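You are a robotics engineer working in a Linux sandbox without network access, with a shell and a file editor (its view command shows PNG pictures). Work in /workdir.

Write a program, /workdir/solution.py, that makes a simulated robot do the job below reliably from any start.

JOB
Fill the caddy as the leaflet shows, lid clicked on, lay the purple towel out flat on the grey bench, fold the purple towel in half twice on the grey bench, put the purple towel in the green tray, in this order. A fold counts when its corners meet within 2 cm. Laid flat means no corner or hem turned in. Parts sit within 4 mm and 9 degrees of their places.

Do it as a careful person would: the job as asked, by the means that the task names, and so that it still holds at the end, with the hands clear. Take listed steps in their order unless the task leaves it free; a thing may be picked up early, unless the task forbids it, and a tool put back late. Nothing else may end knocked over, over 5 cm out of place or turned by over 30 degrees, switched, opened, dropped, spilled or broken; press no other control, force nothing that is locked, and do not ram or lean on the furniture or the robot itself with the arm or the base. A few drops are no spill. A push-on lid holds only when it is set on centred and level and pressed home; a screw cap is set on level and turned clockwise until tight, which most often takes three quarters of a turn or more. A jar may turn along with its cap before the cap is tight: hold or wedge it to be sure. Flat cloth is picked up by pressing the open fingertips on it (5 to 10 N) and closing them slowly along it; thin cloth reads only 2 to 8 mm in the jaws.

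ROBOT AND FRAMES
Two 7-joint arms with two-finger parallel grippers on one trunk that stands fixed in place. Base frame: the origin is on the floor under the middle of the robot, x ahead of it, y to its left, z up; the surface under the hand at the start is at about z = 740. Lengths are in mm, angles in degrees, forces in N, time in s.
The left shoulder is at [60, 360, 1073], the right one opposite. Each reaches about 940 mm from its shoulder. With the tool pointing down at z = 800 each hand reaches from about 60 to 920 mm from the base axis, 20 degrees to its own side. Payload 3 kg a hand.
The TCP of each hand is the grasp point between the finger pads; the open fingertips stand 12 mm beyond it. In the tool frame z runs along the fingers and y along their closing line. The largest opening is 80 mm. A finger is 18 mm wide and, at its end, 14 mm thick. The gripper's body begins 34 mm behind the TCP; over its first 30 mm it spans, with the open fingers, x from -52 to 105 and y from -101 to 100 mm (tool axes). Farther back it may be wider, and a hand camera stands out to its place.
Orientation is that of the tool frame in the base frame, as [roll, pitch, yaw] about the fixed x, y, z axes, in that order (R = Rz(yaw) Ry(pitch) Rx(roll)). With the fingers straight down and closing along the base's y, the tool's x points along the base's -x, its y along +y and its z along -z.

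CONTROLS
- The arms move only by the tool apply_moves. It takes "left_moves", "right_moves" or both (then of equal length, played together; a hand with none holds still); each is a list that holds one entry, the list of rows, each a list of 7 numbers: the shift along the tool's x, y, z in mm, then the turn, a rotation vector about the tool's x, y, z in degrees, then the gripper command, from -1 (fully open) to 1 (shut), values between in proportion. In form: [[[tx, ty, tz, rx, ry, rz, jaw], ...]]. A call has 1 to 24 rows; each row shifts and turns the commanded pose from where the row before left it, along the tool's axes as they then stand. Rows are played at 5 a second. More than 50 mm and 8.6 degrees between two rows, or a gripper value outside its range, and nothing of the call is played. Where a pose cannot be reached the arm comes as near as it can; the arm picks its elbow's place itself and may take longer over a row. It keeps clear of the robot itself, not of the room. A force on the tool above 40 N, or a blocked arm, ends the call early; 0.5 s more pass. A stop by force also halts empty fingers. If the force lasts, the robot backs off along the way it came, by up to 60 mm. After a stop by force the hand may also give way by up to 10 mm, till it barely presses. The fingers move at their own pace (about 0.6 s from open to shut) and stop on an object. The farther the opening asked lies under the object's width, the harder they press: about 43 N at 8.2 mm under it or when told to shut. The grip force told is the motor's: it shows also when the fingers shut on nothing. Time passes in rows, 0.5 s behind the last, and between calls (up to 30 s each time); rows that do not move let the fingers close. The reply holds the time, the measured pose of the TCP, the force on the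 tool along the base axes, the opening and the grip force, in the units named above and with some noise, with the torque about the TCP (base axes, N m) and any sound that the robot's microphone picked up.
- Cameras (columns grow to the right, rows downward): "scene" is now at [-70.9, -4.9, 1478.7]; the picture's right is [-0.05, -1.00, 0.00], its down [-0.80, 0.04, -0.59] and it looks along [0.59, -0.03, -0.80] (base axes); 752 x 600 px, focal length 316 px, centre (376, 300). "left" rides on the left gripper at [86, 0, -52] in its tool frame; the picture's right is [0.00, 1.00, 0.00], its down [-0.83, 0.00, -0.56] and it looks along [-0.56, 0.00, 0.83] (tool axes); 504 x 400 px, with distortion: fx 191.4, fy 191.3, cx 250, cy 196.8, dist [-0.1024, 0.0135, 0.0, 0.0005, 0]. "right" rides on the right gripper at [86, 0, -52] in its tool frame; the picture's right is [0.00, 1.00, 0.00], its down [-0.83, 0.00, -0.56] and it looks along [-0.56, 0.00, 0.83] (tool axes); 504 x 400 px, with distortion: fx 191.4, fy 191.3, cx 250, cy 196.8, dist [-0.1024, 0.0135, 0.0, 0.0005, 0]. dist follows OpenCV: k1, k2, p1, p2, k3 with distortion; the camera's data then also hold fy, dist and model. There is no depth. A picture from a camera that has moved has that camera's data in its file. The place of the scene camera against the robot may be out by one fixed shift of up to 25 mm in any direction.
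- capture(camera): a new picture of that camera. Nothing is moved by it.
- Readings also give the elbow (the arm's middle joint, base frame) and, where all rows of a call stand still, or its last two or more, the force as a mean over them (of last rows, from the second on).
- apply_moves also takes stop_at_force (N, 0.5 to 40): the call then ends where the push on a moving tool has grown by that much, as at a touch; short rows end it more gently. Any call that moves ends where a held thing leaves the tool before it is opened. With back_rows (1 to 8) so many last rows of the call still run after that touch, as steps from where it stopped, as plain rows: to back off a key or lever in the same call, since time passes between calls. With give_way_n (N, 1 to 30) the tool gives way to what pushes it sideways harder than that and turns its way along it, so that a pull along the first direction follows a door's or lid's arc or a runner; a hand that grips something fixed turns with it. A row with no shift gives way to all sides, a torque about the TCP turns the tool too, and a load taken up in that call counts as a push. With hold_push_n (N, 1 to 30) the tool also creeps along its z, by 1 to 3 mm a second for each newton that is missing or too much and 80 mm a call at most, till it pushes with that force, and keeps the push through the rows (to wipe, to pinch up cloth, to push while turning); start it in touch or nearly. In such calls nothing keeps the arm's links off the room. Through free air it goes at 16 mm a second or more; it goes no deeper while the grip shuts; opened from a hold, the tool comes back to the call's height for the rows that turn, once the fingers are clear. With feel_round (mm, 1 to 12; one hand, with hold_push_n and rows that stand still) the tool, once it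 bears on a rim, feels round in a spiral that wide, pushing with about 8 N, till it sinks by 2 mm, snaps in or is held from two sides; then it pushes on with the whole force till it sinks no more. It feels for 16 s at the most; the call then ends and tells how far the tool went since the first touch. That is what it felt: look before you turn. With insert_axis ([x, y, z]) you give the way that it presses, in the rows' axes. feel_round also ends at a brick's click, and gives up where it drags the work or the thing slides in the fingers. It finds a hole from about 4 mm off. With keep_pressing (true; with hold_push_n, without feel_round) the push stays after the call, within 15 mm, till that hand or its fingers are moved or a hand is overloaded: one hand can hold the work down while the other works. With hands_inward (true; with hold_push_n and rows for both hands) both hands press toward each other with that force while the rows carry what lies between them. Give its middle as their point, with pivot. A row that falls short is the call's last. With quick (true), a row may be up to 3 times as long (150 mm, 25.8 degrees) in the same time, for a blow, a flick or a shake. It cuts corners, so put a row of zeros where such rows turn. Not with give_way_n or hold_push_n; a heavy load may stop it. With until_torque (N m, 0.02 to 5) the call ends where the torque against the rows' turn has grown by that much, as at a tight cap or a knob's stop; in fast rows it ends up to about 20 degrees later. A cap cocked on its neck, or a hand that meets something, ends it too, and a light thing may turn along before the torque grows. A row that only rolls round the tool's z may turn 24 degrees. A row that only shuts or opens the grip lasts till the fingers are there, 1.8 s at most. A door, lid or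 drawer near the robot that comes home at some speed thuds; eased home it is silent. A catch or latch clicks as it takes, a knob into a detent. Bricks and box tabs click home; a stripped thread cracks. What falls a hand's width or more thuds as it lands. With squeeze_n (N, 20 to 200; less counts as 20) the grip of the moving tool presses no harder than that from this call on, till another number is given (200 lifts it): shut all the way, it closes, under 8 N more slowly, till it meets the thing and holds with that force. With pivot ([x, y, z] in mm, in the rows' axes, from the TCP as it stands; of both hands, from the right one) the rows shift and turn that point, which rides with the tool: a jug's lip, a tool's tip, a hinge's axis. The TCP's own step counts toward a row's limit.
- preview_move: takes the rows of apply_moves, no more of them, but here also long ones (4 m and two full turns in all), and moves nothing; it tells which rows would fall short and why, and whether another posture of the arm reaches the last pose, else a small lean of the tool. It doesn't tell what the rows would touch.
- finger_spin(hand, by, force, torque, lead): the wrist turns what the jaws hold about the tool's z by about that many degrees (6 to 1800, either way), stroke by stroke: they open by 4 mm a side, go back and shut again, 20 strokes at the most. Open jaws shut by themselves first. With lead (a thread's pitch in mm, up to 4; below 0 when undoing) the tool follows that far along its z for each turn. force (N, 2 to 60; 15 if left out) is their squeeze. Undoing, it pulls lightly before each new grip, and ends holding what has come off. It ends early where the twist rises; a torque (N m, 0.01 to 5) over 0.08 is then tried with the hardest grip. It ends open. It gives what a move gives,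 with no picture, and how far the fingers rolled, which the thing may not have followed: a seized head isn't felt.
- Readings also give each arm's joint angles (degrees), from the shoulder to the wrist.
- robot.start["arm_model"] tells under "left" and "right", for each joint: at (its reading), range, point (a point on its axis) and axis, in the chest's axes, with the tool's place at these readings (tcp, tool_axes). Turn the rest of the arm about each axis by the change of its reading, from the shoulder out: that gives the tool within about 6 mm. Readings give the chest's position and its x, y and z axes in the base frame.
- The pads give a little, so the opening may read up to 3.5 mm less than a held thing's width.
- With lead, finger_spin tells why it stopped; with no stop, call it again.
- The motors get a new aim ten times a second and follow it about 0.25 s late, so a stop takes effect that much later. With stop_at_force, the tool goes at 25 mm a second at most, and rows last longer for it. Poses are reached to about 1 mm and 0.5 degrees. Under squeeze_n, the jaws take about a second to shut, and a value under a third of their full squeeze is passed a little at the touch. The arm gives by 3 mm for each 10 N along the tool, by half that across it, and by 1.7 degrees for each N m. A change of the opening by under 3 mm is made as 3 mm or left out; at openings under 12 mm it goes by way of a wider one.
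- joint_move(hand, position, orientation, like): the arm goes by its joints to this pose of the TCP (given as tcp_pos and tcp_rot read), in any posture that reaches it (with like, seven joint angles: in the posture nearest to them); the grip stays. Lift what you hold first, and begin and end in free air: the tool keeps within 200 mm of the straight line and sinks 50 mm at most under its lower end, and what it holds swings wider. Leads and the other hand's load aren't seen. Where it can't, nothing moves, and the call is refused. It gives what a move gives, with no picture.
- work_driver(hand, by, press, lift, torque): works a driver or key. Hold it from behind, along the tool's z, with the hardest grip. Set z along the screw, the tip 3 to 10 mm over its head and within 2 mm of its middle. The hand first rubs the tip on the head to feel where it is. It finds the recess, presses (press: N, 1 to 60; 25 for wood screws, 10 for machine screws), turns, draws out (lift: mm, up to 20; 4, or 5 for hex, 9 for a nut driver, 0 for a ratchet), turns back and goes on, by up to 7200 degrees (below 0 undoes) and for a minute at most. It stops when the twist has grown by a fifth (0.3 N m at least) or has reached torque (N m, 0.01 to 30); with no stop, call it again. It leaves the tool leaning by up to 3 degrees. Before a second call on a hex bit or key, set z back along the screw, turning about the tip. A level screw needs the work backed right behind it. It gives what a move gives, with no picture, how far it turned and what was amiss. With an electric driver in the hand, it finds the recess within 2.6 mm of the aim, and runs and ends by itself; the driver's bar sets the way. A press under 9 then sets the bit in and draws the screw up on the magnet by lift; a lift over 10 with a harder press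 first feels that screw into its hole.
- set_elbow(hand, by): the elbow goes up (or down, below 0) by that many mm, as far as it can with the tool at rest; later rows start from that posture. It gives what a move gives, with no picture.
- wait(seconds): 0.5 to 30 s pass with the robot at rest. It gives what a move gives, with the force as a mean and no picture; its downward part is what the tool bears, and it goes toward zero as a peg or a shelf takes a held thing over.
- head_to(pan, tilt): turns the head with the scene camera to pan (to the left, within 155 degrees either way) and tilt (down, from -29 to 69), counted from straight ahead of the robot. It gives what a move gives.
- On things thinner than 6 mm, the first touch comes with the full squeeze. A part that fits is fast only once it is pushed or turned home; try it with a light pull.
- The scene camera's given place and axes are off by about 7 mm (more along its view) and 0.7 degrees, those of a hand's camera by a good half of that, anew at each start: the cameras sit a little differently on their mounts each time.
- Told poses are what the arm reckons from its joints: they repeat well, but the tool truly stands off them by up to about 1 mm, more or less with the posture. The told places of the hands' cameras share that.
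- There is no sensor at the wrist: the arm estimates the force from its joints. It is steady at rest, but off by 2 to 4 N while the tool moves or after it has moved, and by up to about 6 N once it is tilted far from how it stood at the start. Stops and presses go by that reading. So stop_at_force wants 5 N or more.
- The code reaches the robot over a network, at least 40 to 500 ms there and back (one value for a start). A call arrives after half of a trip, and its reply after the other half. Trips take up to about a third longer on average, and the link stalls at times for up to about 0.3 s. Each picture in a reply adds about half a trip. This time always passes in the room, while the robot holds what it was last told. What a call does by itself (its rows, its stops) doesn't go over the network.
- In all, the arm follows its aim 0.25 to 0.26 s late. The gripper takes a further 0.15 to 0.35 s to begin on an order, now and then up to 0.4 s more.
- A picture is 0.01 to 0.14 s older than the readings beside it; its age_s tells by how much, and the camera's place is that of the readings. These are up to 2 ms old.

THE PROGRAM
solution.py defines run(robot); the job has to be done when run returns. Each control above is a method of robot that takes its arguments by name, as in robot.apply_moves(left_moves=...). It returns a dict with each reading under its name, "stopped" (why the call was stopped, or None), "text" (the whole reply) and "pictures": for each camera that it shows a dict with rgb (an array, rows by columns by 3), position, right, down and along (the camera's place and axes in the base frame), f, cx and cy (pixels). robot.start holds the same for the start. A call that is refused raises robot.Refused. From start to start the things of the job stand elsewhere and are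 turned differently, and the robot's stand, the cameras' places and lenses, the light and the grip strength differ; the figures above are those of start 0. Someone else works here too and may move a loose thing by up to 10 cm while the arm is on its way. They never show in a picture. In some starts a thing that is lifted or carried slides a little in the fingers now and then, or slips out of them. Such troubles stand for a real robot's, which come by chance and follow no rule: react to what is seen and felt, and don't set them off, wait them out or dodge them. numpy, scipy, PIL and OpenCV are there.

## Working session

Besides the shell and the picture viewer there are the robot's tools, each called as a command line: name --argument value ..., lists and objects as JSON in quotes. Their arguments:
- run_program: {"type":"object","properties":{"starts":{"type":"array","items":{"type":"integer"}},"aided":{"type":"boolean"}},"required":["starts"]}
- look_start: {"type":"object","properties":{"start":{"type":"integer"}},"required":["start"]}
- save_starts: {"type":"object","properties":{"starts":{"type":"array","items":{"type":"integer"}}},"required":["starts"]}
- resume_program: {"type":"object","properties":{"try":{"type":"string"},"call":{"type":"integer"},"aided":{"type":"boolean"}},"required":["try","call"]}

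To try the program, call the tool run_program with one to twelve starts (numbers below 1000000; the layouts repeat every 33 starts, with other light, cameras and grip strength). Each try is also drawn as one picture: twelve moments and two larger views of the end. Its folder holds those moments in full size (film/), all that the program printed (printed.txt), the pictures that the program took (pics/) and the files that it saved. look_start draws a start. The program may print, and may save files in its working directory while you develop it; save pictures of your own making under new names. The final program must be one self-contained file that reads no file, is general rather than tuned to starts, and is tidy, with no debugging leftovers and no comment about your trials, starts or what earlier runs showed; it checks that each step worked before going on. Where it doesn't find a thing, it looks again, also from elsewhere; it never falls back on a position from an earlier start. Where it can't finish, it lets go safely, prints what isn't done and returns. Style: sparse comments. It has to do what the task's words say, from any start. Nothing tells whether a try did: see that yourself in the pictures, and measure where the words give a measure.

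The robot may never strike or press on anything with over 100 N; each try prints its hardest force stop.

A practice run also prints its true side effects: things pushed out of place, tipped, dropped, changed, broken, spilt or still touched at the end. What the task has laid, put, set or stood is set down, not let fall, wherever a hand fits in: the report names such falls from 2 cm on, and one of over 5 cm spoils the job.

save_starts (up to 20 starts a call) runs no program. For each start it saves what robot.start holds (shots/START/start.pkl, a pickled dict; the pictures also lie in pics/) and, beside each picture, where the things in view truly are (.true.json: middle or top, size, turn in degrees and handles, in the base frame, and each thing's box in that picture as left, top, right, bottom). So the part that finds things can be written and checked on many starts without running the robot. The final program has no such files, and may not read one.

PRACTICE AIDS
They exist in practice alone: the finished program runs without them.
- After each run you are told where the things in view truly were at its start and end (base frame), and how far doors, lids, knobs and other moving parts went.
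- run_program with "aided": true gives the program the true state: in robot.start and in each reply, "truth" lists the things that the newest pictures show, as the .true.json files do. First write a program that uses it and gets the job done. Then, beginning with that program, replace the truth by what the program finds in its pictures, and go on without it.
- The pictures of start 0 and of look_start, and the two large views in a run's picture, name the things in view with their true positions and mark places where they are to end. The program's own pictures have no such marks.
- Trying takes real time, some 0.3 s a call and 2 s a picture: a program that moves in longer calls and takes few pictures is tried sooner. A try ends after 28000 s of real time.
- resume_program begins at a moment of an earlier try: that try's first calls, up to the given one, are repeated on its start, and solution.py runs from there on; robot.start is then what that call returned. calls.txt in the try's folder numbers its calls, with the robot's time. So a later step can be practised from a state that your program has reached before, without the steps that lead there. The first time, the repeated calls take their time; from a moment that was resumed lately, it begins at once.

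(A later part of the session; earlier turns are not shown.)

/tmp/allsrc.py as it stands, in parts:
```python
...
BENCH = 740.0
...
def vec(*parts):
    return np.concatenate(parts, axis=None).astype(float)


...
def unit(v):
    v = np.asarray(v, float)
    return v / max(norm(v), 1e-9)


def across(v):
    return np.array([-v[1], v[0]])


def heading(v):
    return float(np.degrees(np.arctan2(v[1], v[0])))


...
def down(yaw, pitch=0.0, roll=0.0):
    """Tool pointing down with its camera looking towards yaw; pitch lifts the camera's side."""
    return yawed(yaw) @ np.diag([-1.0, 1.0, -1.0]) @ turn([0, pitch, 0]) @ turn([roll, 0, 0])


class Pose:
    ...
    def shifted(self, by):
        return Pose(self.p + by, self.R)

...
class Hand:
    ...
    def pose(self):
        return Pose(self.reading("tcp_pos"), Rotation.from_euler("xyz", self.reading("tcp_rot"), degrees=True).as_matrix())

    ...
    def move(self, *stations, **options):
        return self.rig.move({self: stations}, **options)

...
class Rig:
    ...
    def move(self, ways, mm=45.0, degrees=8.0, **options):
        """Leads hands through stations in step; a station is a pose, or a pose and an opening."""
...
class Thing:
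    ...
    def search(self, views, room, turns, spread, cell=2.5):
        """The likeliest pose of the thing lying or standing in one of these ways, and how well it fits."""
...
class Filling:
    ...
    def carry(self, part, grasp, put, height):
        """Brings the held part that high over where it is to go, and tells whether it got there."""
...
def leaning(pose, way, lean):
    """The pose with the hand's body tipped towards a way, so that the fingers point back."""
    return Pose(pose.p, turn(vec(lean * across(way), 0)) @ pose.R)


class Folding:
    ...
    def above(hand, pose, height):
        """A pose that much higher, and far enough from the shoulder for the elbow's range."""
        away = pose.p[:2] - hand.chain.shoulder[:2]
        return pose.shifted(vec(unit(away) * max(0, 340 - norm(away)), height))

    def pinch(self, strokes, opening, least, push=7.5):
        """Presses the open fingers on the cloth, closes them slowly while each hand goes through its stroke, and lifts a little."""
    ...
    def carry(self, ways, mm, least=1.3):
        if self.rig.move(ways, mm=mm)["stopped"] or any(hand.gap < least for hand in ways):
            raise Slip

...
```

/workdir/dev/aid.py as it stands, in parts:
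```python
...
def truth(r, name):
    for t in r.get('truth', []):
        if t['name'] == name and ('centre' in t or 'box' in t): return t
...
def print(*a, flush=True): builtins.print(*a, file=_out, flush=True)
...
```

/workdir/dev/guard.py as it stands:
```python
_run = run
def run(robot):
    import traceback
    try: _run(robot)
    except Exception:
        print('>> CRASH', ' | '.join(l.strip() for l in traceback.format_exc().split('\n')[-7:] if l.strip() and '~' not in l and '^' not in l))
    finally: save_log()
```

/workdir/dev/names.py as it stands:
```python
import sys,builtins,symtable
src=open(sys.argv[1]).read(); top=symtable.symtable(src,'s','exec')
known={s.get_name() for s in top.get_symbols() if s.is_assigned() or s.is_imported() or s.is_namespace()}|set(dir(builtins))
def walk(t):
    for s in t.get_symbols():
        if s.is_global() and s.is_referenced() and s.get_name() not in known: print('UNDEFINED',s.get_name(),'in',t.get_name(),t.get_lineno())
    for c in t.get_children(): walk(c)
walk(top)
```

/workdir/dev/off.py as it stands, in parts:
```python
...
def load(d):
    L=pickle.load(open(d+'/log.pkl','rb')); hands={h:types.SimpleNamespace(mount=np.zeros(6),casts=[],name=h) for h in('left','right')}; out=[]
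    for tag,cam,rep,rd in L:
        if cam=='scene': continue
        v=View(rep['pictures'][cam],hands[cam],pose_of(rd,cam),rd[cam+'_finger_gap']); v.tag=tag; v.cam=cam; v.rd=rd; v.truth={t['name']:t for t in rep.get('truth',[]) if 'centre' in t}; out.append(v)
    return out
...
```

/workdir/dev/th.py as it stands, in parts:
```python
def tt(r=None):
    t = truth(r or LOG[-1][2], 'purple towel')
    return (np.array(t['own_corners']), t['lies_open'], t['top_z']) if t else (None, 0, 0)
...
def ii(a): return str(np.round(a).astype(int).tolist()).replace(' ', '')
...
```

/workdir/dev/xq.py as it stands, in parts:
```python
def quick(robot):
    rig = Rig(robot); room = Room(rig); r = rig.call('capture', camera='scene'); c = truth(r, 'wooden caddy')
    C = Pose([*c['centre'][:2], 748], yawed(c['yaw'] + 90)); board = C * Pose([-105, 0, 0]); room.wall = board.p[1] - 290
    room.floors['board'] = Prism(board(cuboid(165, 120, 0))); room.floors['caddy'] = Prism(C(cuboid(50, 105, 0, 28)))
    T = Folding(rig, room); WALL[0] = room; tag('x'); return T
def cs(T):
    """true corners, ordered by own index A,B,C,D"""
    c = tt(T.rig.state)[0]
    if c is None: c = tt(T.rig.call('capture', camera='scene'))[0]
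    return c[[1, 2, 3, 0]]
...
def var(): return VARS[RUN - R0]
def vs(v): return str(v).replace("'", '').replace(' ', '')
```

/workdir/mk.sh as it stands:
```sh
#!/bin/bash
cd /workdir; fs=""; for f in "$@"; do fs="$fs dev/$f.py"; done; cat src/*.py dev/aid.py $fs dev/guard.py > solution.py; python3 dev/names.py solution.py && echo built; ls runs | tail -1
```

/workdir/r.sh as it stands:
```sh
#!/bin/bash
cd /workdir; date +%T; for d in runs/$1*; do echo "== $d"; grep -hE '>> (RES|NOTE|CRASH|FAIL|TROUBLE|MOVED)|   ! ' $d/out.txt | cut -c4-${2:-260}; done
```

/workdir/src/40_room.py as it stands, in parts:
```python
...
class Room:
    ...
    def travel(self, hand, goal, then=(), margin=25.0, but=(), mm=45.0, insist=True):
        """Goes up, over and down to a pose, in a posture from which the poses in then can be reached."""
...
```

```bash
cd /workdir; cut -c1-220 runs/061*/out.txt | grep -v live; ls runs/063*/pics runs/063*/film; cat dev/lv.py; grep -n "def park" -A22 src/40_room.py
```

```text
#2 x pinch apply  t=119.0  | l p[429.9, 340.3, 1039.7] f[0, -1, -1] gap 30.2 gf 0 q[-9, -30, 12, 153, 7, 57, -3] e329 real 129
#3 x pinch apply  t=120.1  | r p[478.8, 38.1, 921.4] f[1, -1, 1] gap 38.2 gf 0 q[45, 24, -6, 107, 17, 66, 31] e-222 real 130
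#4 x pinch apply  t=121.8  | r p[411.1, 170.6, 844.6] f[0, -1, 1] gap 38.2 gf 0 q[64, 35, -7, 103, 2, 48, 58] e-141 real 133
   ! right hand out of reach, approached as far as the arm can: row 5 (row 5: the arm would meet the other arm; short by 5.0 mm and 1.0 degrees)
#5 x pinch apply  t=123.1  | r p[408.4, 176.2, 761.1] f[0, -1, -1] gap 38.2 gf 0 q[63, 45, -6, 100, 2, 41, 59] e-112 real 135
#6 x pinch apply {'hold_push_n': 7.5} t=126.9  | r p[408.3, 163.0, 758.7] f[-1, 1, 8] gap 6.8 gf 16 q[65, 46, -8, 98, 0, 47, 61] e-109 real 149
#7 x pinch apply  t=128.6  | r p[407.1, 160.2, 786.3] f[0, 0, -1] gap 4.2 gf 36 q[65, 42, -8, 100, 0, 48, 61] e-118 real 157
GAPS x pinch [4.2]
#8 x apply  t=131.8  | r p[397.4, -45.3, 827.3] f[-1, -1, 0] gap 4.0 gf 36 q[40, 13, 5, 148, 25, 13, 23] e-257 real 173
#9 x apply  t=133.0  | r p[396.4, -69.9, 794.0] f[-1, 0, 1] gap 4.0 gf 36 q[28, 18, 16, 149, 38, 6, 7] e-258 real 179
#10 x apply  t=135.9  | r p[394.8, -94.9, 873.4] f[-2, 0, 0] gap 35.0 gf 0 q[28, 1, 12, 155, 29, 18, 15] e-305 real 187
>> RES {} gap 4.2 lift C[17,13,11] D[17,27,5] A[0,4] | C[15,6,65] D[7,32,64] A[0,4] | held C[8,-7,32] D[8,13,30] A[0,4] | END B[3,-14] C[8,-10] D[6,11] z[3,5,18,23] A[0,4] =25 top 34
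runs/063_start34/film:
00_117s.png
01_117s.png
02_118s.png
03_118s.png
04_118s.png
05_127s.png
06_127s.png
07_136s.png
08_136s.png
09_136s.png
10_136s.png
11_136s.png

runs/063_start34/pics:
079_right.json
079_right.png
080_scene.json
080_scene.png
import sys,glob,re,numpy as np
for p in sys.argv[1].split(','):
  for d in sorted(glob.glob('/workdir/runs/%s*'%p)):
    L=open(d+'/out.txt').read().split('\n'); print('==',d[14:]); last=''; ref=None; prev=None
    for l in L:
        if l.startswith('#'): last=l
        if l.startswith('     live') and re.search(sys.argv[2],last[:40]):
            c=np.array(eval(l.split()[1]))[[1,2,3,0]]
            if ref is None: ref=np.r_[c[0,:2],740]
            s=str((c-ref).tolist()).replace(' ','')
            if s!=prev: print(last.split(' t=')[0][:34].ljust(34),[(np.array(eval(x))-ref).round().astype(int).tolist() for x in re.findall(r' p(\[.*?\])',last)],re.findall(r'gap (\S+)',last),s,l.split()[2])
            prev=s
164:    def park(self, hand):
165-        self.travel(hand, Pose([430, hand.chain.side * 340, 1040], down(0)))
166-
167-    def look_from(self, hand, poses):
168-        """Takes a picture from the first of these poses that can be reached, or from higher up."""
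169-        for pose in poses:
170-            height = self.headroom([pose], hand, 15)
171-            if height < np.inf:
172-                try:
173-                    self.travel(hand, pose.at_height(max(height, pose.p[2])), margin=15)
174-                except Trouble:
175-                    continue
176-                return hand.look()
177-        raise Trouble(f"the {hand.name} hand cannot get to a place to look from")
178-
179-
180-def eye_at(point, R):
181-    """The tool's pose that brings its camera to this point."""
182-    return Pose(point - R @ [86, 0, -52], R)
```

```bash
cd /workdir; python3 -c "
import cv2,numpy as np
a=[cv2.imread('runs/063_start34/film/%s.png'%n) for n in ('05_127s','11_136s')]; print([x.shape for x in a])
cv2.imwrite('pics/a.png',np.hstack(a))"
```

```text
[(400, 640, 3), (400, 640, 3)]
```

View /workdir/runs/063_start34/film.png

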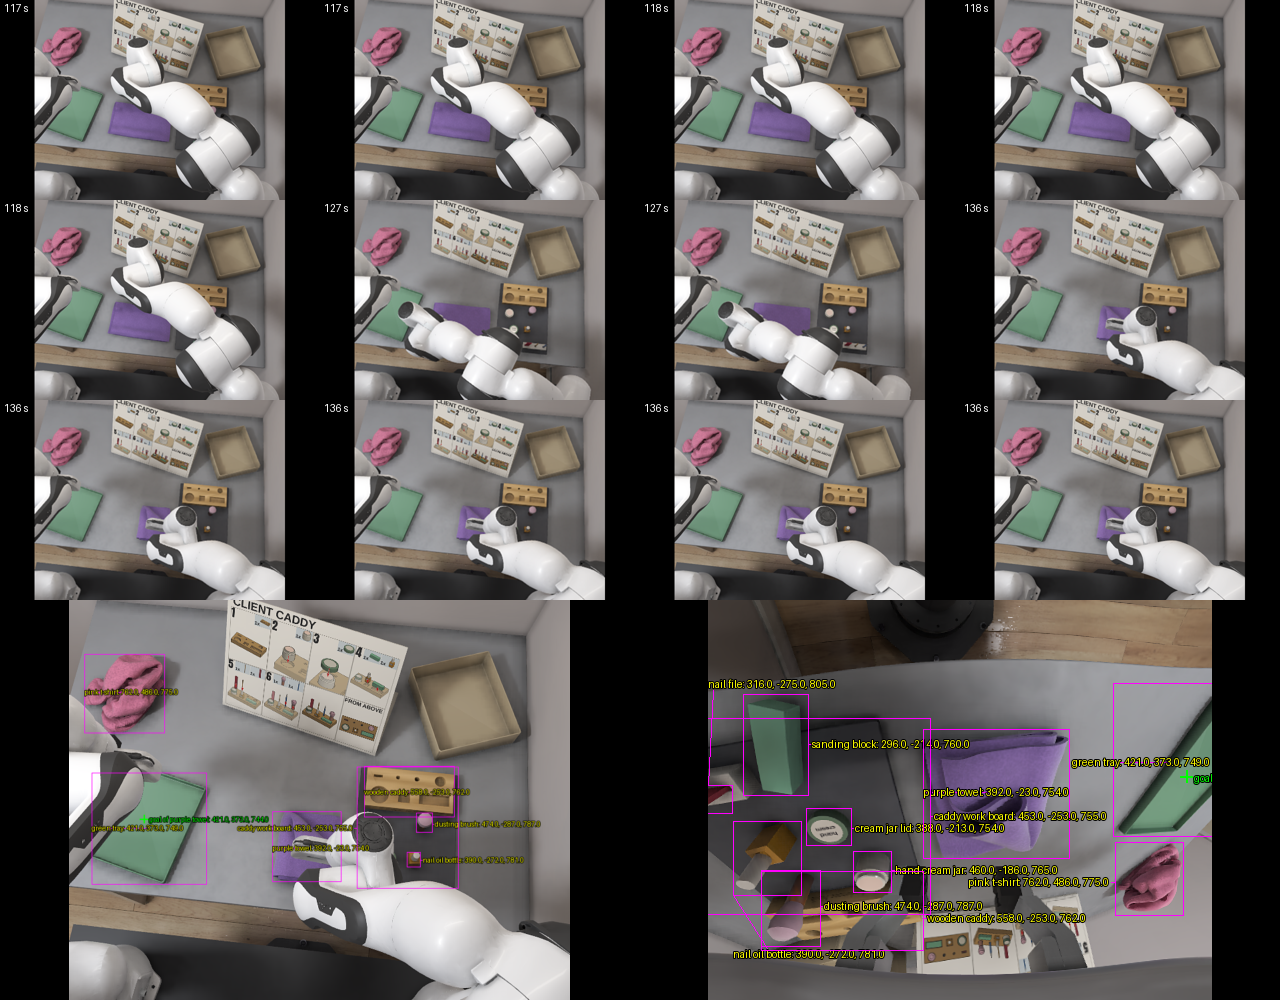

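```bash
cd /workdir; cat > dev/ends.py <<'EOF'
import sys,glob,cv2,numpy as np
ims=[]
for p in sys.argv[1].split(','):
    for d in sorted(glob.glob('/workdir/runs/%s*'%p)):
        im=cv2.imread(d+'/film.png')[-400:,708:1212].copy(); cv2.putText(im,d[14:],(4,16),0,.6,(0,255,255),2); ims.append(im)
while len(ims)%3: ims.append(np.zeros_like(ims[0]))
cv2.imwrite('/workdir/pics/a.png',np.vstack([np.hstack(ims[i:i+3]) for i in range(0,len(ims),3)]))
EOF
python3 dev/ends.py 061,062; cat dev/off.py
```

```text
"""offline helpers"""
import glob,pickle,types,sys
src=''.join(open(f).read() for f in sorted(glob.glob('/workdir/src/*.py')))
open('/tmp/allsrc.py','w').write(src); sys.path.insert(0,'/tmp')
from allsrc import *
def pose_of(rd,h): return Pose(rd[h+'_tcp_pos'],Rotation.from_euler('xyz',rd[h+'_tcp_rot'],degrees=True).as_matrix())
def load(d):
    L=pickle.load(open(d+'/log.pkl','rb')); hands={h:types.SimpleNamespace(mount=np.zeros(6),casts=[],name=h) for h in('left','right')}; out=[]
    for tag,cam,rep,rd in L:
        if cam=='scene': continue
        v=View(rep['pictures'][cam],hands[cam],pose_of(rd,cam),rd[cam+'_finger_gap']); v.tag=tag; v.cam=cam; v.rd=rd; v.truth={t['name']:t for t in rep.get('truth',[]) if 'centre' in t}; out.append(v)
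    return out
def start_views(s):
    st=pickle.load(open('/workdir/shots/%d/start.pkl'%s,'rb'))
    return [View(st['pictures'][h],types.SimpleNamespace(mount=np.zeros(6),casts=[],name=h),pose_of(st,h),80) for h in('left','right')]
TRUTH=pickle.load(open('/workdir/truth.pkl','rb'))
def runs(p): return sorted(glob.glob('/workdir/runs/%s*'%p),key=lambda s:int(s.split('start')[1]))
def bgr(v): return np.clip(v.rgb[...,::-1],0,255).astype(np.uint8).copy()
def tile(ims,cols,sc=1,name='/workdir/pics/a.png'):
    h=max(i.shape[0] for i in ims); w=max(i.shape[1] for i in ims)
    ims=[cv2.copyMakeBorder(i,0,h-i.shape[0],0,w-i.shape[1],0) for i in ims]
    while len(ims)%cols: ims.append(ims[0]*0)
    im=np.vstack([np.hstack(ims[i:i+cols]) for i in range(0,len(ims),cols)])
    cv2.imwrite(name,cv2.resize(im,None,fx=sc,fy=sc,interpolation=cv2.INTER_AREA if sc<1 else cv2.INTER_CUBIC))
np.set_printoptions(precision=1,suppress=True,linewidth=200)
```

View /workdir/pics/a.png

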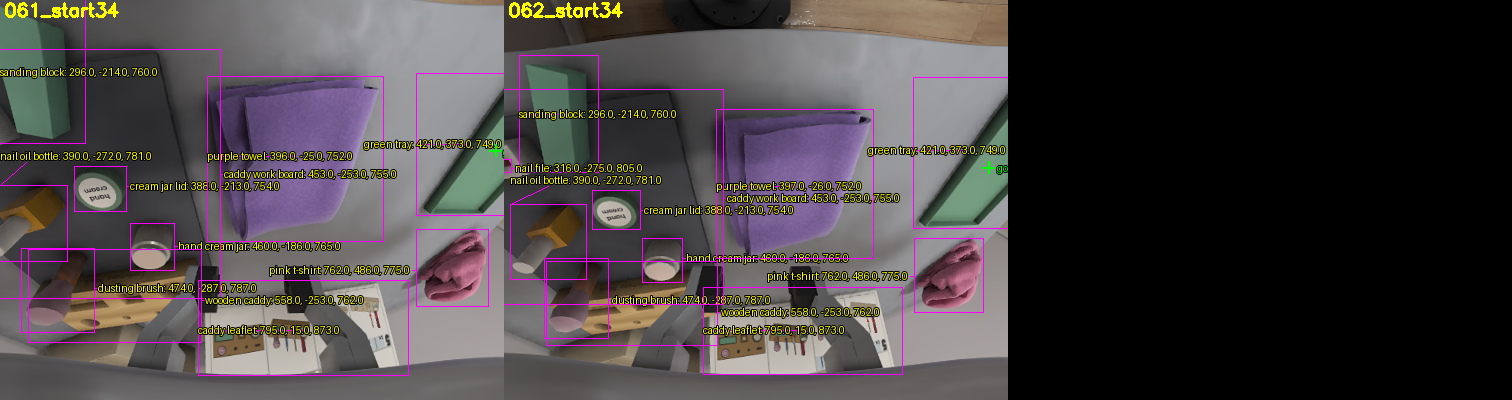

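```bash
cd /workdir; python3 - <<'EOF'
import re
p='src/40_room.py'; s=open(p).read()
s=s.replace("self.travel(hand, Pose([430, hand.chain.side * 340, 1040], down(0)))","self.travel(hand, Pose([430, 45 + hand.chain.side * 385, 1040], down(0)))")
open(p,'w').write(s)
EOF
python3 - <<'EOF'
import pickle,numpy as np
T=pickle.load(open('/workdir/truth.pkl','rb'))
k=list(T)[0]; print(type(T),k,type(T[k]))
for s in range(33):
    t=T[s]; t=t if isinstance(t,dict) else {x['name']:x for x in t}
    b=t['grey bench']; print(s,b.get('top') or b.get('centre'),b.get('size'),t['green tray'].get('centre'),t['wooden caddy']['centre'][:2],end=' | ' if s%2==0 else '\n')
EOF
cat > dev/vars.py <<'EOF'
R0 = 64
S = ((70, 90, 0), (139, 110, 10), (235, 90, 20), (262, 56, 25))
VARS = [dict(u=50, leans=(15, 25), level=14, st=S), dict(u=50, depth=24, opening=32), dict(u=50, depth=36, opening=44), dict(u=50, depth=44, opening=52)]
EOF
./mk.sh vars th xq x8
```

```text
<class 'dict'> 0 <class 'dict'>
built
063_start34Traceback (most recent call last):
  File "<stdin>", line 6, in <module>
KeyError: 'grey bench'
```

resume_program --try "053_start34" --call 58 --aided true

```text
start 34: the program ran to its end; ended at 129 s after 7 calls; force stops 0; side effects: ct towel is still touched; picture: runs/064_start34/film.png
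truly, at the start (base frame, mm): hand cream jar middle [460.0, -186.0, 765.0], turned -140.0 degrees; nail oil bottle middle [390.0, -272.0, 781.0], turned 7.0 degrees; sanding block middle [296.0, -214.0, 760.0], turned -22.0 degrees; nail file middle [316.0, -275.0, 805.0], turned -90.0 degrees; cuticle stick middle [317.0, -312.0, 805.0], turned -90.0 degrees; dotting pen middle [318.0, -352.0, 806.0], turned -90.0 degrees; dusting brush middle [474.0, -287.0, 787.0], turned 163.0 degrees; cream jar lid middle [388.0, -213.0, 754.0], turned -90.0 degrees; purple towel middle [444.0, 48.0, 754.0], its own corners [[460.0, 60.0, 743.0], [557.0, -28.0, 746.0], [390.0, -109.0, 743.0], [325.0, 146.0, 743.0]], 48% lying open; grey bench top [648.0, 52.0, 740.0], turned -90.0 degrees; green tray top [421.0, 373.0, 744.0], turned -103.0 degrees; wooden caddy middle [558.0, -253.0, 762.0], turned -90.0 degrees; caddy work board middle [453.0, -253.0, 755.0], turned -90.0 degrees; caddy leaflet middle [795.0, 15.0, 873.0], turned -105.0 degrees; green tray middle [421.0, 373.0, 749.0], turned -103.0 degrees; pink t-shirt middle [762.0, 486.0, 775.0], its own corners (two of the hem, then the upper outer ends) [[786.0, 426.0, 741.0], [739.0, 476.0, 741.0], [772.0, 593.0, 741.0], [800.0, 510.0, 741.0]], the middle of its top edge [783.0, 502.0, 817.0], 17% lying open
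truly, at the end (base frame, mm): hand cream jar middle [460.0, -186.0, 765.0], turned -140.0 degrees; nail oil bottle middle [390.0, -272.0, 781.0], turned 7.0 degrees; sanding block middle [296.0, -214.0, 760.0], turned -22.0 degrees; nail file middle [316.0, -275.0, 805.0], turned -90.0 degrees; cuticle stick middle [317.0, -312.0, 805.0], turned -90.0 degrees; dotting pen middle [318.0, -352.0, 806.0], turned -90.0 degrees; dusting brush middle [474.0, -287.0, 787.0], turned 163.0 degrees; cream jar lid middle [388.0, -213.0, 754.0], turned -90.0 degrees; purple towel middle [398.0, 40.0, 748.0], its own corners [[330.0, 184.0, 745.0], [317.0, -89.0, 743.0], [319.0, -102.0, 744.0], [328.0, 172.0, 776.0]], 50% lying open; grey bench top [648.0, 52.0, 740.0], turned -90.0 degrees; green tray top [421.0, 374.0, 744.0], turned -103.0 degrees; green tray middle [421.0, 374.0, 749.0], turned -103.0 degrees; pink t-shirt middle [762.0, 486.0, 775.0], its own corners (two of the hem, then the upper outer ends) [[786.0, 426.0, 741.0], [739.0, 476.0, 741.0], [772.0, 593.0, 741.0], [800.0, 510.0, 741.0]], the middle of its top edge [783.0, 502.0, 817.0], 17% lying open; caddy work board middle [453.0, -253.0, 755.0], turned -90.0 degrees; caddy leaflet middle [795.0, 15.0, 873.0], turned -105.0 degrees
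```

resume_program --try "053_start34" --call 58 --aided true

```text
start 34: the program ran to its end; ended at 136 s after 10 calls; force stops 0; side effects: none; picture: runs/065_start34/film.png
truly, at the start (base frame, mm): hand cream jar middle [460.0, -186.0, 765.0], turned -140.0 degrees; nail oil bottle middle [390.0, -272.0, 781.0], turned 7.0 degrees; sanding block middle [296.0, -214.0, 760.0], turned -22.0 degrees; nail file middle [316.0, -275.0, 805.0], turned -90.0 degrees; cuticle stick middle [317.0, -312.0, 805.0], turned -90.0 degrees; dotting pen middle [318.0, -352.0, 806.0], turned -90.0 degrees; dusting brush middle [474.0, -287.0, 787.0], turned 163.0 degrees; cream jar lid middle [388.0, -213.0, 754.0], turned -90.0 degrees; purple towel middle [444.0, 48.0, 754.0], its own corners [[460.0, 60.0, 743.0], [557.0, -28.0, 746.0], [390.0, -109.0, 743.0], [325.0, 146.0, 743.0]], 48% lying open; grey bench top [648.0, 52.0, 740.0], turned -90.0 degrees; green tray top [421.0, 373.0, 744.0], turned -103.0 degrees; wooden caddy middle [558.0, -253.0, 762.0], turned -90.0 degrees; caddy work board middle [453.0, -253.0, 755.0], turned -90.0 degrees; caddy leaflet middle [795.0, 15.0, 873.0], turned -105.0 degrees; green tray middle [421.0, 373.0, 749.0], turned -103.0 degrees; pink t-shirt middle [762.0, 486.0, 775.0], its own corners (two of the hem, then the upper outer ends) [[786.0, 426.0, 741.0], [739.0, 476.0, 741.0], [772.0, 593.0, 741.0], [800.0, 510.0, 741.0]], the middle of its top edge [783.0, 502.0, 817.0], 17% lying open
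truly, at the end (base frame, mm): hand cream jar middle [460.0, -186.0, 765.0], turned -140.0 degrees; nail oil bottle middle [390.0, -272.0, 781.0], turned 7.0 degrees; sanding block middle [296.0, -214.0, 760.0], turned -22.0 degrees; nail file middle [316.0, -275.0, 805.0], turned -90.0 degrees; dusting brush middle [474.0, -287.0, 787.0], turned 163.0 degrees; cream jar lid middle [388.0, -213.0, 754.0], turned -90.0 degrees; purple towel middle [388.0, 7.0, 751.0], its own corners [[323.0, 181.0, 757.0], [316.0, -85.0, 743.0], [317.0, -96.0, 746.0], [318.0, -86.0, 762.0]], 38% lying open; grey bench top [648.0, 52.0, 740.0], turned -90.0 degrees; green tray top [421.0, 373.0, 744.0], turned -103.0 degrees; caddy work board middle [453.0, -253.0, 755.0], turned -90.0 degrees; wooden caddy middle [558.0, -253.0, 762.0], turned -90.0 degrees; green tray middle [421.0, 373.0, 749.0], turned -103.0 degrees; pink t-shirt middle [762.0, 486.0, 775.0], its own corners (two of the hem, then the upper outer ends) [[786.0, 426.0, 741.0], [739.0, 476.0, 741.0], [772.0, 593.0, 741.0], [800.0, 510.0, 741.0]], the middle of its top edge [783.0, 502.0, 817.0], 17% lying open; caddy leaflet middle [795.0, 15.0, 873.0], turned -105.0 degrees
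```

resume_program --try "053_start34" --call 58 --aided true

```text
start 34: the program ran to its end; ended at 137 s after 10 calls; force stops 0; side effects: none; picture: runs/066_start34/film.png
truly, at the start (base frame, mm): hand cream jar middle [460.0, -186.0, 765.0], turned -140.0 degrees; nail oil bottle middle [390.0, -272.0, 781.0], turned 7.0 degrees; sanding block middle [296.0, -214.0, 760.0], turned -22.0 degrees; nail file middle [316.0, -275.0, 805.0], turned -90.0 degrees; cuticle stick middle [317.0, -312.0, 805.0], turned -90.0 degrees; dotting pen middle [318.0, -352.0, 806.0], turned -90.0 degrees; dusting brush middle [474.0, -287.0, 787.0], turned 163.0 degrees; cream jar lid middle [388.0, -213.0, 754.0], turned -90.0 degrees; purple towel middle [444.0, 48.0, 754.0], its own corners [[460.0, 60.0, 743.0], [557.0, -28.0, 746.0], [390.0, -109.0, 743.0], [325.0, 146.0, 743.0]], 48% lying open; grey bench top [648.0, 52.0, 740.0], turned -90.0 degrees; green tray top [421.0, 373.0, 744.0], turned -103.0 degrees; wooden caddy middle [558.0, -253.0, 762.0], turned -90.0 degrees; caddy work board middle [453.0, -253.0, 755.0], turned -90.0 degrees; caddy leaflet middle [795.0, 15.0, 873.0], turned -105.0 degrees; green tray middle [421.0, 373.0, 749.0], turned -103.0 degrees; pink t-shirt middle [762.0, 486.0, 775.0], its own corners (two of the hem, then the upper outer ends) [[786.0, 426.0, 741.0], [739.0, 476.0, 741.0], [772.0, 593.0, 741.0], [800.0, 510.0, 741.0]], the middle of its top edge [783.0, 502.0, 817.0], 17% lying open
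truly, at the end (base frame, mm): hand cream jar middle [460.0, -186.0, 765.0], turned -140.0 degrees; nail oil bottle middle [390.0, -272.0, 781.0], turned 7.0 degrees; sanding block middle [296.0, -214.0, 760.0], turned -22.0 degrees; nail file middle [316.0, -275.0, 805.0], turned -90.0 degrees; dusting brush middle [474.0, -287.0, 787.0], turned 163.0 degrees; cream jar lid middle [388.0, -213.0, 754.0], turned -90.0 degrees; purple towel middle [397.0, -33.0, 752.0], its own corners [[322.0, -93.0, 763.0], [316.0, -84.0, 743.0], [317.0, -99.0, 746.0], [313.0, -104.0, 755.0]], 27% lying open; grey bench top [648.0, 52.0, 740.0], turned -90.0 degrees; green tray top [421.0, 373.0, 744.0], turned -103.0 degrees; caddy work board middle [453.0, -253.0, 755.0], turned -90.0 degrees; wooden caddy middle [558.0, -253.0, 762.0], turned -90.0 degrees; green tray middle [421.0, 373.0, 749.0], turned -103.0 degrees; pink t-shirt middle [762.0, 486.0, 775.0], its own corners (two of the hem, then the upper outer ends) [[786.0, 426.0, 741.0], [739.0, 476.0, 741.0], [772.0, 593.0, 741.0], [800.0, 510.0, 741.0]], the middle of its top edge [783.0, 502.0, 817.0], 17% lying open; caddy leaflet middle [795.0, 15.0, 873.0], turned -105.0 degrees
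```

```bash
cd /workdir; ./r.sh '06[4-6]' 400
```

```text
07:31:45
== runs/064_start34
FAIL x pinch Slip() [30.2, 2.7]
CRASH File "solution.py", line 1791, in carry | try: return _carry(self, ways, mm, least) | File "solution.py", line 1522, in carry | raise Slip | <run_path>.Slip
== runs/065_start34
RES {u:50,depth:24,opening:32} gap 4.0 lift C[0,8,40] D[2,22,5] A[-1,4] | C[-1,42,90] D[1,274,5] A[-1,4] | held C[-1,17,55] D[-7,263,18] A[-1,4] | END B[2,-11] C[2,-1] D[-5,266] z[3,6,22,17] A[-1,4] =277 top 41
== runs/066_start34
RES {u:50,depth:36,opening:44} gap 6.1 lift C[-1,11,51] D[12,16,44] A[-2,6] | C[0,45,98] D[8,51,86] A[-1,6] | held C[-1,13,64] D[7,24,51] A[-1,5] | END B[2,-15] C[-2,-20] D[6,-9] z[3,6,15,23] A[-1,5] =20 top 30
```

```bash
cd /workdir; python3 - <<'EOF'
import glob,re,numpy as np
R=[]
for f in sorted(glob.glob('runs/04[5-9]*/out.txt')+glob.glob('runs/05[0-4]*/out.txt')):
    last=None
    for l in open(f):
        if l.startswith('GAPS') : last=l
        m=re.search(r'SEE #(\d+) (\S+) .*FLAT (\S+)',l)
        if m and last and 'spread' in last:
            c=np.array(eval(m.group(3))); last=None
            o=np.argsort(c[:,0]); n=c[o[:2]]; n=n[np.argsort(n[:,1])]; fa=c[o[2:]]; fa=fa[np.argsort(fa[:,1])]
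            R.append(np.r_[n.ravel(),fa[:,:2].ravel()])
R=np.array(R); print(len(R)); np.set_printoptions(precision=1,suppress=True,linewidth=200)
print(np.median(R,0)); print(1.48*np.median(np.abs(R-np.median(R,0)),0)); print(R[::2][:40])
EOF
```

```text
46
[ -24.5 -135.5    3.   -26.   136.     3.   311.  -135.   310.   143. ]
[6.7 3.7 0.  7.4 5.9 0.  7.4 3.7 7.4 4.4]
[[ -38 -134    3  -31  139    3  298 -140  305  138]
 [ -26 -140    3  -31  131    3  310 -131  305  147]
 [ -29 -134    3  -27  140    3  307 -134  309  144]
 [ -32 -136    3  -31  136    3  303 -137  305  141]
 [ -30 -144    3  -55  125    2  304 -116  279  161]
 [ -34 -133    3  -31  138    3  303 -143  306  135]
 [ -36 -133    3  -27  138    3  298 -151  310  125]
 [ -15 -140    4  -17  129    3  321 -137  320  142]
 [ -27 -133    5  -14  137    6  308 -152  322  126]
 [ -19 -128    3  -16  143    3  317 -136  320  143]
 [ -21 -130    3  -22  143    3  315 -127  314  149]
 [ -26 -127    3  -12  139    3  304 -160  327  119]
 [ -21 -134    3  -16  137    3  314 -145  320  134]
 [ -31 -135    3  -23  137    3  304 -142  314  136]
 [ -29 -133    3  -32  140    3  306 -135  301  142]
 [ -23 -134    3  -23  138    3  315 -133  314  145]
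 [ -20 -134    3  -21  137    3  316 -133  315  143]
 [ -21 -133    3  -21  137    3  315 -136  313  140]
 [ -21 -140    3  -37  129    3  315 -121  300  157]
 [ -14 -146    3  -24  121    3  285 -135  270  141]
 [ -21 -136    3  -27  134    4  279 -128  271  148]
 [ -27 -140    3  -33  132    3  308 -137  302  141]
 [ -26 -136    3  -28  136    3  311 -133  308  145]]
```

```bash
cd /workdir; cat > dev/x9.py <<'EOF'
def relay(T, depth=42, side=21, opening=42, push=4.5, s=-13, x=0, peel=((25, 70), (75, 135)), back=((30, 85), (2, 40)), z=21, op=42, jx=0, jy=0, lean=0, press=0):
    c0 = cs(T); A, B, C, D = c0[:, :2]; left = unit(C - B); ahead = -across(left); yaw = heading(ahead)
    l0 = unit(D - A); a0 = -across(l0); M = np.array([a0, l0])
    def at(p, k, on, z, l=left, a=ahead, lean=0): return leaning(Pose(vec(p + (depth + on) * a - k * side * l, BENCH + z), down(heading(a) - 90, -5 * (k > 0))), a, lean)
    src = dict(zip(T.hands, (C + jx * ahead + jy * left, B + jx * ahead + jy * left))); dst = dict(zip(T.hands, (D + x * a0 + s * l0, A + x * a0 + s * l0)))
    T.steady = True; T.pinch({h: [at(p, h.chain.side, 0, 19)] * 2 for h, p in src.items()}, opening, 1.5, push)
    def rel(): c = cs(T); return ' '.join(ii(c[i] - h.pose.p) for h, i in zip(T.hands, (2, 1)))
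    def st(): c = cs(T); return 'R%s L%s drift%s' % (ii(vec(M @ (c[1] - c[0])[:2], c[1, 2] - 740)), ii(vec(M @ (c[2] - c[3])[:2], c[2, 2] - 740)), ii([M @ (c[i] - c0[i])[:2] for i in (0, 3)]))
    msg = 'was R%s L%s gaps %s lifted %s %s' % (ii(M @ (B - A)), ii(M @ (C - D)), [h.gap for h in T.hands], rel(), st())
    T.carry({h: [at(p, h.chain.side, on, zz) for on, zz in peel] for h, p in src.items()}, 20)
    T.carry({h: [at(p, h.chain.side, on, zz, l0, a0, lean) for on, zz in (peel[-1], *back, (0, z))] for h, p in dst.items()}, 15); msg += ' | held ' + st()
    if press: T.rig.move({h: [(h.aim.shifted([0.1 * (i % 2), 0, 0]), o) for i, o in enumerate([0] * 4 + list(np.linspace(4, op, 10)))] for h in T.hands}, hold_push_n=press)
    else: T.rig.move({h: [(h.aim, op)] * 4 for h in T.hands})
    T.rig.move({h: [T.above(h, h.aim, 70)] for h in T.hands}, mm=25)
    return msg + ' | END %s top %d' % (st(), tt(T.rig.state)[2] - 740)
def run(robot):
    T = quick(robot); print('>> RES', vs(var()), relay(T, **var()))
EOF
cat > dev/vars.py <<'EOF'
R0 = 67
VARS = [dict(), dict(peel=((20, 60),), back=((2, 40),)), dict(depth=21, opening=40, z=40)]
EOF
./mk.sh vars th xq x9
```

```text
built
066_start34
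```

resume_program --try "051_start50" --call 56 --aided true

```text
start 50: the program ran to its end; ended at 155 s after 15 calls; force stops 0; side effects: none; picture: runs/067_start50/film.png
truly, at the start (base frame, mm): hand cream jar middle [453.0, -173.0, 765.0], turned -90.0 degrees; nail oil bottle middle [353.0, -300.0, 781.0], turned 117.0 degrees; sanding block middle [297.0, -181.0, 760.0], turned 110.0 degrees; nail file middle [316.0, -275.0, 805.0], turned -90.0 degrees; cuticle stick middle [317.0, -312.0, 805.0], turned -90.0 degrees; dotting pen middle [318.0, -352.0, 806.0], turned -90.0 degrees; dusting brush middle [407.0, -291.0, 787.0], turned 65.0 degrees; cream jar lid middle [377.0, -199.0, 754.0], turned 147.0 degrees; purple towel middle [444.0, 48.0, 754.0], its own corners [[460.0, 60.0, 743.0], [557.0, -28.0, 746.0], [390.0, -109.0, 743.0], [325.0, 146.0, 743.0]], 48% lying open; grey bench top [648.0, 52.0, 740.0], turned -90.0 degrees; green tray top [476.0, 382.0, 744.0], turned -108.0 degrees; wooden caddy middle [558.0, -253.0, 762.0], turned -90.0 degrees; caddy work board middle [453.0, -253.0, 755.0], turned -90.0 degrees; green tray middle [476.0, 382.0, 749.0], turned -108.0 degrees; caddy leaflet middle [816.0, -6.0, 873.0], turned -75.0 degrees; pink t-shirt middle [762.0, 486.0, 775.0], its own corners (two of the hem, then the upper outer ends) [[786.0, 426.0, 741.0], [739.0, 476.0, 741.0], [772.0, 593.0, 741.0], [800.0, 510.0, 741.0]], the middle of its top edge [783.0, 502.0, 817.0], 17% lying open
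truly, at the end (base frame, mm): hand cream jar middle [453.0, -173.0, 765.0], turned -90.0 degrees; nail oil bottle middle [353.0, -300.0, 781.0], turned 117.0 degrees; sanding block middle [297.0, -181.0, 760.0], turned 110.0 degrees; nail file middle [316.0, -275.0, 805.0], turned -90.0 degrees; cuticle stick middle [317.0, -312.0, 805.0], turned -90.0 degrees; dotting pen middle [318.0, -352.0, 806.0], turned -90.0 degrees; dusting brush middle [407.0, -291.0, 787.0], turned 65.0 degrees; cream jar lid middle [377.0, -199.0, 754.0], turned 147.0 degrees; purple towel middle [414.0, 35.0, 748.0], its own corners [[340.0, 178.0, 743.0], [336.0, -90.0, 743.0], [348.0, -104.0, 745.0], [389.0, 162.0, 749.0]], 48% lying open; grey bench top [648.0, 52.0, 740.0], turned -90.0 degrees; green tray top [476.0, 382.0, 744.0], turned -108.0 degrees; caddy work board middle [453.0, -253.0, 755.0], turned -90.0 degrees; wooden caddy middle [558.0, -253.0, 762.0], turned -90.0 degrees; green tray middle [476.0, 382.0, 749.0], turned -108.0 degrees; caddy leaflet middle [816.0, -6.0, 873.0], turned -75.0 degrees
```

```bash
cd /workdir; ./r.sh '067' 500
```

```text
07:40:14
== runs/067_start50
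! stopped in row 11 (right hand): the held thing left the tool
RES {} was R[9,-7] L[11,-8] gaps [3.6, 4.8] lifted [-24,20,-38] [-18,-16,-17] R[39,-5,30] L[37,-7,9] drift[[-5,2],[-8,-3]] | held R[31,-10,6] L[49,-13,5] drift[[-6,7],[-5,-3]] | END R[12,-14,5] L[49,-16,9] drift[[-8,5],[-6,-4]] top 30
```

```bash
cd /workdir; cut -c1-200 runs/067*/out.txt | sed 's/ q\[[^]]*\] e-\?[0-9]*//g' | tail -32; python3 dev/ends.py 066,067
```

```text
#2 x pinch apply  t=120.3  | r p[476.5, 39.8, 922.1] f[-3, 1, 0] gap 41.6 gf 0 real 299
     live [[346,182,743],[344,-95,745],[353,-102,747],[357,174,749]] 761.0
#3 x pinch apply  t=121.5  | r p[476.5, 39.7, 922.1] f[-2, 2, 0] gap 41.6 gf 0 real 300
     live [[346,182,743],[344,-95,745],[353,-102,747],[357,174,749]] 761.0
#4 x pinch joint  t=125.4  | r p[395.2, -82.0, 838.6] f[-1, 0, 3] gap 41.6 gf 0 real 306
     live [[346,182,743],[344,-95,745],[353,-102,747],[357,174,749]] 761.0
#5 x pinch apply  t=126.2  | r p[395.3, -81.8, 838.8] f[-1, 0, 3] gap 41.6 gf 0 real 308
     live [[346,182,743],[344,-95,745],[353,-102,747],[357,174,749]] 761.0
#6 x pinch apply  t=127.4  | l p[429.0, 340.9, 1039.4] f[2, 0, 1] gap 42.0 gf 0 real 309
     live [[346,182,743],[344,-95,745],[353,-102,747],[357,174,749]] 761.0
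#7 x pinch apply  t=130.8  | l p[398.0, 152.4, 838.5] f[2, 1, 0] gap 42.0 gf 0 real 314
     live [[346,182,743],[344,-95,745],[353,-102,747],[357,174,749]] 761.0
#8 x pinch apply  t=132.2  | l p[398.3, 152.4, 760.3] f[1, 1, 6] gap 42.0 gf 0 | r p[395.9, -82.1, 760.4] f[-2, -1, 6] gap 41.6 gf 0 q[-70, -50, 121, 139, 79, 41, 7
     live [[346,182,743],[344,-95,743],[354,-102,746],[357,173,750]] 760.0
#9 x pinch apply {'hold_push_n': 4.5} t=138.0 STOP | l p[398.5, 152.1, 762.4] f[4, -1, 2] gap 14.2 gf 1 | r p[396.1, -81.8, 761.3] f[-1, 0, 3] gap 14.8 gf 2 q[-70, 
   ! stopped in row 11 (right hand): the held thing left the tool
     live [[349,181,743],[351,-96,743],[373,-101,747],[362,174,750]] 762.0
#10 x pinch apply  t=144.0  | l p[398.9, 151.8, 762.9] f[3, -1, 5] gap 6.0 gf 7 | r p[396.4, -81.7, 761.6] f[0, 0, 2] gap 4.8 gf 10 q[-70, -49, 121, 139, 79, 42, 78
     live [[345,180,743],[351,-97,744],[379,-100,747],[363,172,751]] 763.0
#11 x pinch apply  t=145.5  | l p[398.6, 152.1, 787.0] f[3, 1, 1] gap 3.6 gf 43 | r p[395.8, -81.5, 787.1] f[-2, 0, 0] gap 4.8 gf 9 q[-66, -47, 116, 141, 75, 43, 81
     live [[338,179,743],[339,-93,745],[378,-98,770],[375,172,749]] 788.0
GAPS x pinch [3.6, 4.8]
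#12 x apply  t=147.5  | l p[473.2, 151.6, 875.2] f[0, 1, -1] gap 3.6 gf 43 | r p[469.9, -82.7, 874.1] f[-2, 3, -1] gap 4.8 gf 9
     live [[338,179,743],[339,-93,745],[452,-97,855],[464,172,829]] 876.0
#13 x apply  t=150.5  | l p[388.2, 147.6, 764.7] f[3, 4, 16] gap 3.6 gf 43 | r p[385.9, -86.9, 761.9] f[-2, 1, 3] gap 4.8 gf 9
     live [[341,179,743],[338,-88,750],[369,-98,746],[390,166,745]] 768.0
#14 x apply  t=153.8  | l p[388.6, 147.1, 766.5] f[4, 1, 0] gap 41.6 gf 0 | r p[385.8, -87.0, 761.2] f[-2, -2, 3] gap 41.6 gf 0
     live [[340,178,743],[335,-87,742],[349,-99,745],[389,162,749]] 777.0
#15 x apply  t=155.0  | l p[386.9, 148.4, 829.7] f[3, 3, -2] gap 41.6 gf 0 | r p[385.9, -87.5, 830.1] f[-1, -1, 0] gap 41.8 gf 0
     live [[340,178,743],[336,-90,743],[348,-104,745],[389,162,749]] 770.0
>> RES {} was R[9,-7] L[11,-8] gaps [3.6, 4.8] lifted [-24,20,-38] [-18,-16,-17] R[39,-5,30] L[37,-7,9] drift[[-5,2],[-8,-3]] | held R[31,-10,6] L[49,-13,5] drift[[-6,7],[-5,-3]] | END R[12,-14,5] L[4
```

View /workdir/pics/a.png

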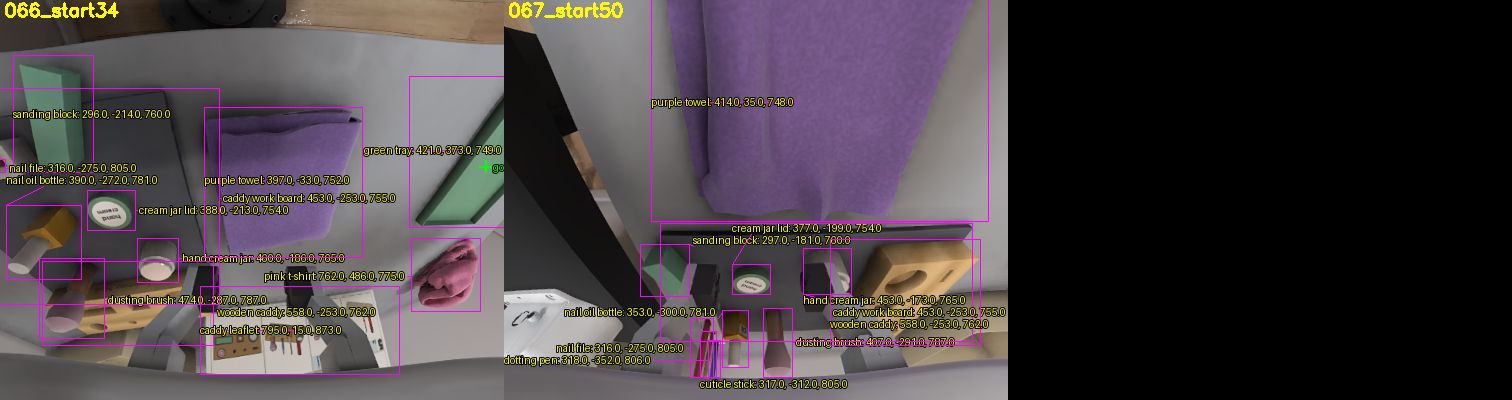

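```bash
cd /workdir; cat > dev/vars.py <<'EOF'
R0 = 68
VARS = [dict(u=60, depth=36, opening=44), dict(u=60, depth=44, opening=52), dict(u=79, depth=40, opening=48), dict(u=60, depth=52, opening=60)]
EOF
./mk.sh vars th xq x8
```

```text
built
067_start50
```

resume_program --try "051_start50" --call 56 --aided true

```text
start 50: the program ran to its end; ended at 138 s after 10 calls; force stops 0; side effects: none; picture: runs/068_start50/film.png
truly, at the start (base frame, mm): hand cream jar middle [453.0, -173.0, 765.0], turned -90.0 degrees; nail oil bottle middle [353.0, -300.0, 781.0], turned 117.0 degrees; sanding block middle [297.0, -181.0, 760.0], turned 110.0 degrees; nail file middle [316.0, -275.0, 805.0], turned -90.0 degrees; cuticle stick middle [317.0, -312.0, 805.0], turned -90.0 degrees; dotting pen middle [318.0, -352.0, 806.0], turned -90.0 degrees; dusting brush middle [407.0, -291.0, 787.0], turned 65.0 degrees; cream jar lid middle [377.0, -199.0, 754.0], turned 147.0 degrees; purple towel middle [444.0, 48.0, 754.0], its own corners [[460.0, 60.0, 743.0], [557.0, -28.0, 746.0], [390.0, -109.0, 743.0], [325.0, 146.0, 743.0]], 48% lying open; grey bench top [648.0, 52.0, 740.0], turned -90.0 degrees; green tray top [476.0, 382.0, 744.0], turned -108.0 degrees; wooden caddy middle [558.0, -253.0, 762.0], turned -90.0 degrees; caddy work board middle [453.0, -253.0, 755.0], turned -90.0 degrees; green tray middle [476.0, 382.0, 749.0], turned -108.0 degrees; caddy leaflet middle [816.0, -6.0, 873.0], turned -75.0 degrees; pink t-shirt middle [762.0, 486.0, 775.0], its own corners (two of the hem, then the upper outer ends) [[786.0, 426.0, 741.0], [739.0, 476.0, 741.0], [772.0, 593.0, 741.0], [800.0, 510.0, 741.0]], the middle of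 its top edge [783.0, 502.0, 817.0], 17% lying open
truly, at the end (base frame, mm): hand cream jar middle [453.0, -173.0, 765.0], turned -90.0 degrees; nail oil bottle middle [353.0, -300.0, 781.0], turned 117.0 degrees; sanding block middle [297.0, -181.0, 760.0], turned 110.0 degrees; dusting brush middle [407.0, -291.0, 787.0], turned 65.0 degrees; cream jar lid middle [377.0, -199.0, 754.0], turned 147.0 degrees; purple towel middle [425.0, -30.0, 753.0], its own corners [[352.0, -80.0, 771.0], [340.0, -88.0, 745.0], [349.0, -94.0, 749.0], [357.0, -113.0, 755.0]], 27% lying open; grey bench top [648.0, 52.0, 740.0], turned -90.0 degrees; green tray top [476.0, 382.0, 744.0], turned -108.0 degrees; caddy work board middle [453.0, -253.0, 755.0], turned -90.0 degrees; wooden caddy middle [558.0, -253.0, 762.0], turned -90.0 degrees; green tray middle [476.0, 382.0, 749.0], turned -108.0 degrees; caddy leaflet middle [816.0, -6.0, 873.0], turned -75.0 degrees; pink t-shirt middle [762.0, 486.0, 775.0], its own corners (two of the hem, then the upper outer ends) [[786.0, 426.0, 741.0], [739.0, 476.0, 741.0], [772.0, 593.0, 741.0], [800.0, 510.0, 741.0]], the middle of its top edge [783.0, 502.0, 817.0], 17% lying open
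```

resume_program --try "051_start50" --call 56 --aided true

```text
start 50: the program ran to its end; ended at 138 s after 10 calls; force stops 0; side effects: none; picture: runs/069_start50/film.png
truly, at the start (base frame, mm): hand cream jar middle [453.0, -173.0, 765.0], turned -90.0 degrees; nail oil bottle middle [353.0, -300.0, 781.0], turned 117.0 degrees; sanding block middle [297.0, -181.0, 760.0], turned 110.0 degrees; nail file middle [316.0, -275.0, 805.0], turned -90.0 degrees; cuticle stick middle [317.0, -312.0, 805.0], turned -90.0 degrees; dotting pen middle [318.0, -352.0, 806.0], turned -90.0 degrees; dusting brush middle [407.0, -291.0, 787.0], turned 65.0 degrees; cream jar lid middle [377.0, -199.0, 754.0], turned 147.0 degrees; purple towel middle [444.0, 48.0, 754.0], its own corners [[460.0, 60.0, 743.0], [557.0, -28.0, 746.0], [390.0, -109.0, 743.0], [325.0, 146.0, 743.0]], 48% lying open; grey bench top [648.0, 52.0, 740.0], turned -90.0 degrees; green tray top [476.0, 382.0, 744.0], turned -108.0 degrees; wooden caddy middle [558.0, -253.0, 762.0], turned -90.0 degrees; caddy work board middle [453.0, -253.0, 755.0], turned -90.0 degrees; green tray middle [476.0, 382.0, 749.0], turned -108.0 degrees; caddy leaflet middle [816.0, -6.0, 873.0], turned -75.0 degrees; pink t-shirt middle [762.0, 486.0, 775.0], its own corners (two of the hem, then the upper outer ends) [[786.0, 426.0, 741.0], [739.0, 476.0, 741.0], [772.0, 593.0, 741.0], [800.0, 510.0, 741.0]], the middle of its top edge [783.0, 502.0, 817.0], 17% lying open
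truly, at the end (base frame, mm): hand cream jar middle [453.0, -173.0, 765.0], turned -90.0 degrees; nail oil bottle middle [353.0, -300.0, 781.0], turned 117.0 degrees; sanding block middle [297.0, -181.0, 760.0], turned 110.0 degrees; dusting brush middle [407.0, -291.0, 787.0], turned 65.0 degrees; cream jar lid middle [377.0, -199.0, 754.0], turned 147.0 degrees; purple towel middle [423.0, -39.0, 755.0], its own corners [[347.0, -116.0, 762.0], [342.0, -90.0, 744.0], [352.0, -98.0, 748.0], [363.0, -128.0, 753.0]], 26% lying open; grey bench top [648.0, 52.0, 740.0], turned -90.0 degrees; green tray top [476.0, 382.0, 744.0], turned -108.0 degrees; caddy work board middle [453.0, -253.0, 755.0], turned -90.0 degrees; wooden caddy middle [558.0, -253.0, 762.0], turned -90.0 degrees; green tray middle [476.0, 382.0, 749.0], turned -108.0 degrees; caddy leaflet middle [816.0, -6.0, 873.0], turned -75.0 degrees; pink t-shirt middle [762.0, 486.0, 775.0], its own corners (two of the hem, then the upper outer ends) [[786.0, 426.0, 741.0], [739.0, 476.0, 741.0], [772.0, 593.0, 741.0], [800.0, 510.0, 741.0]], the middle of its top edge [783.0, 502.0, 817.0], 17% lying open
```

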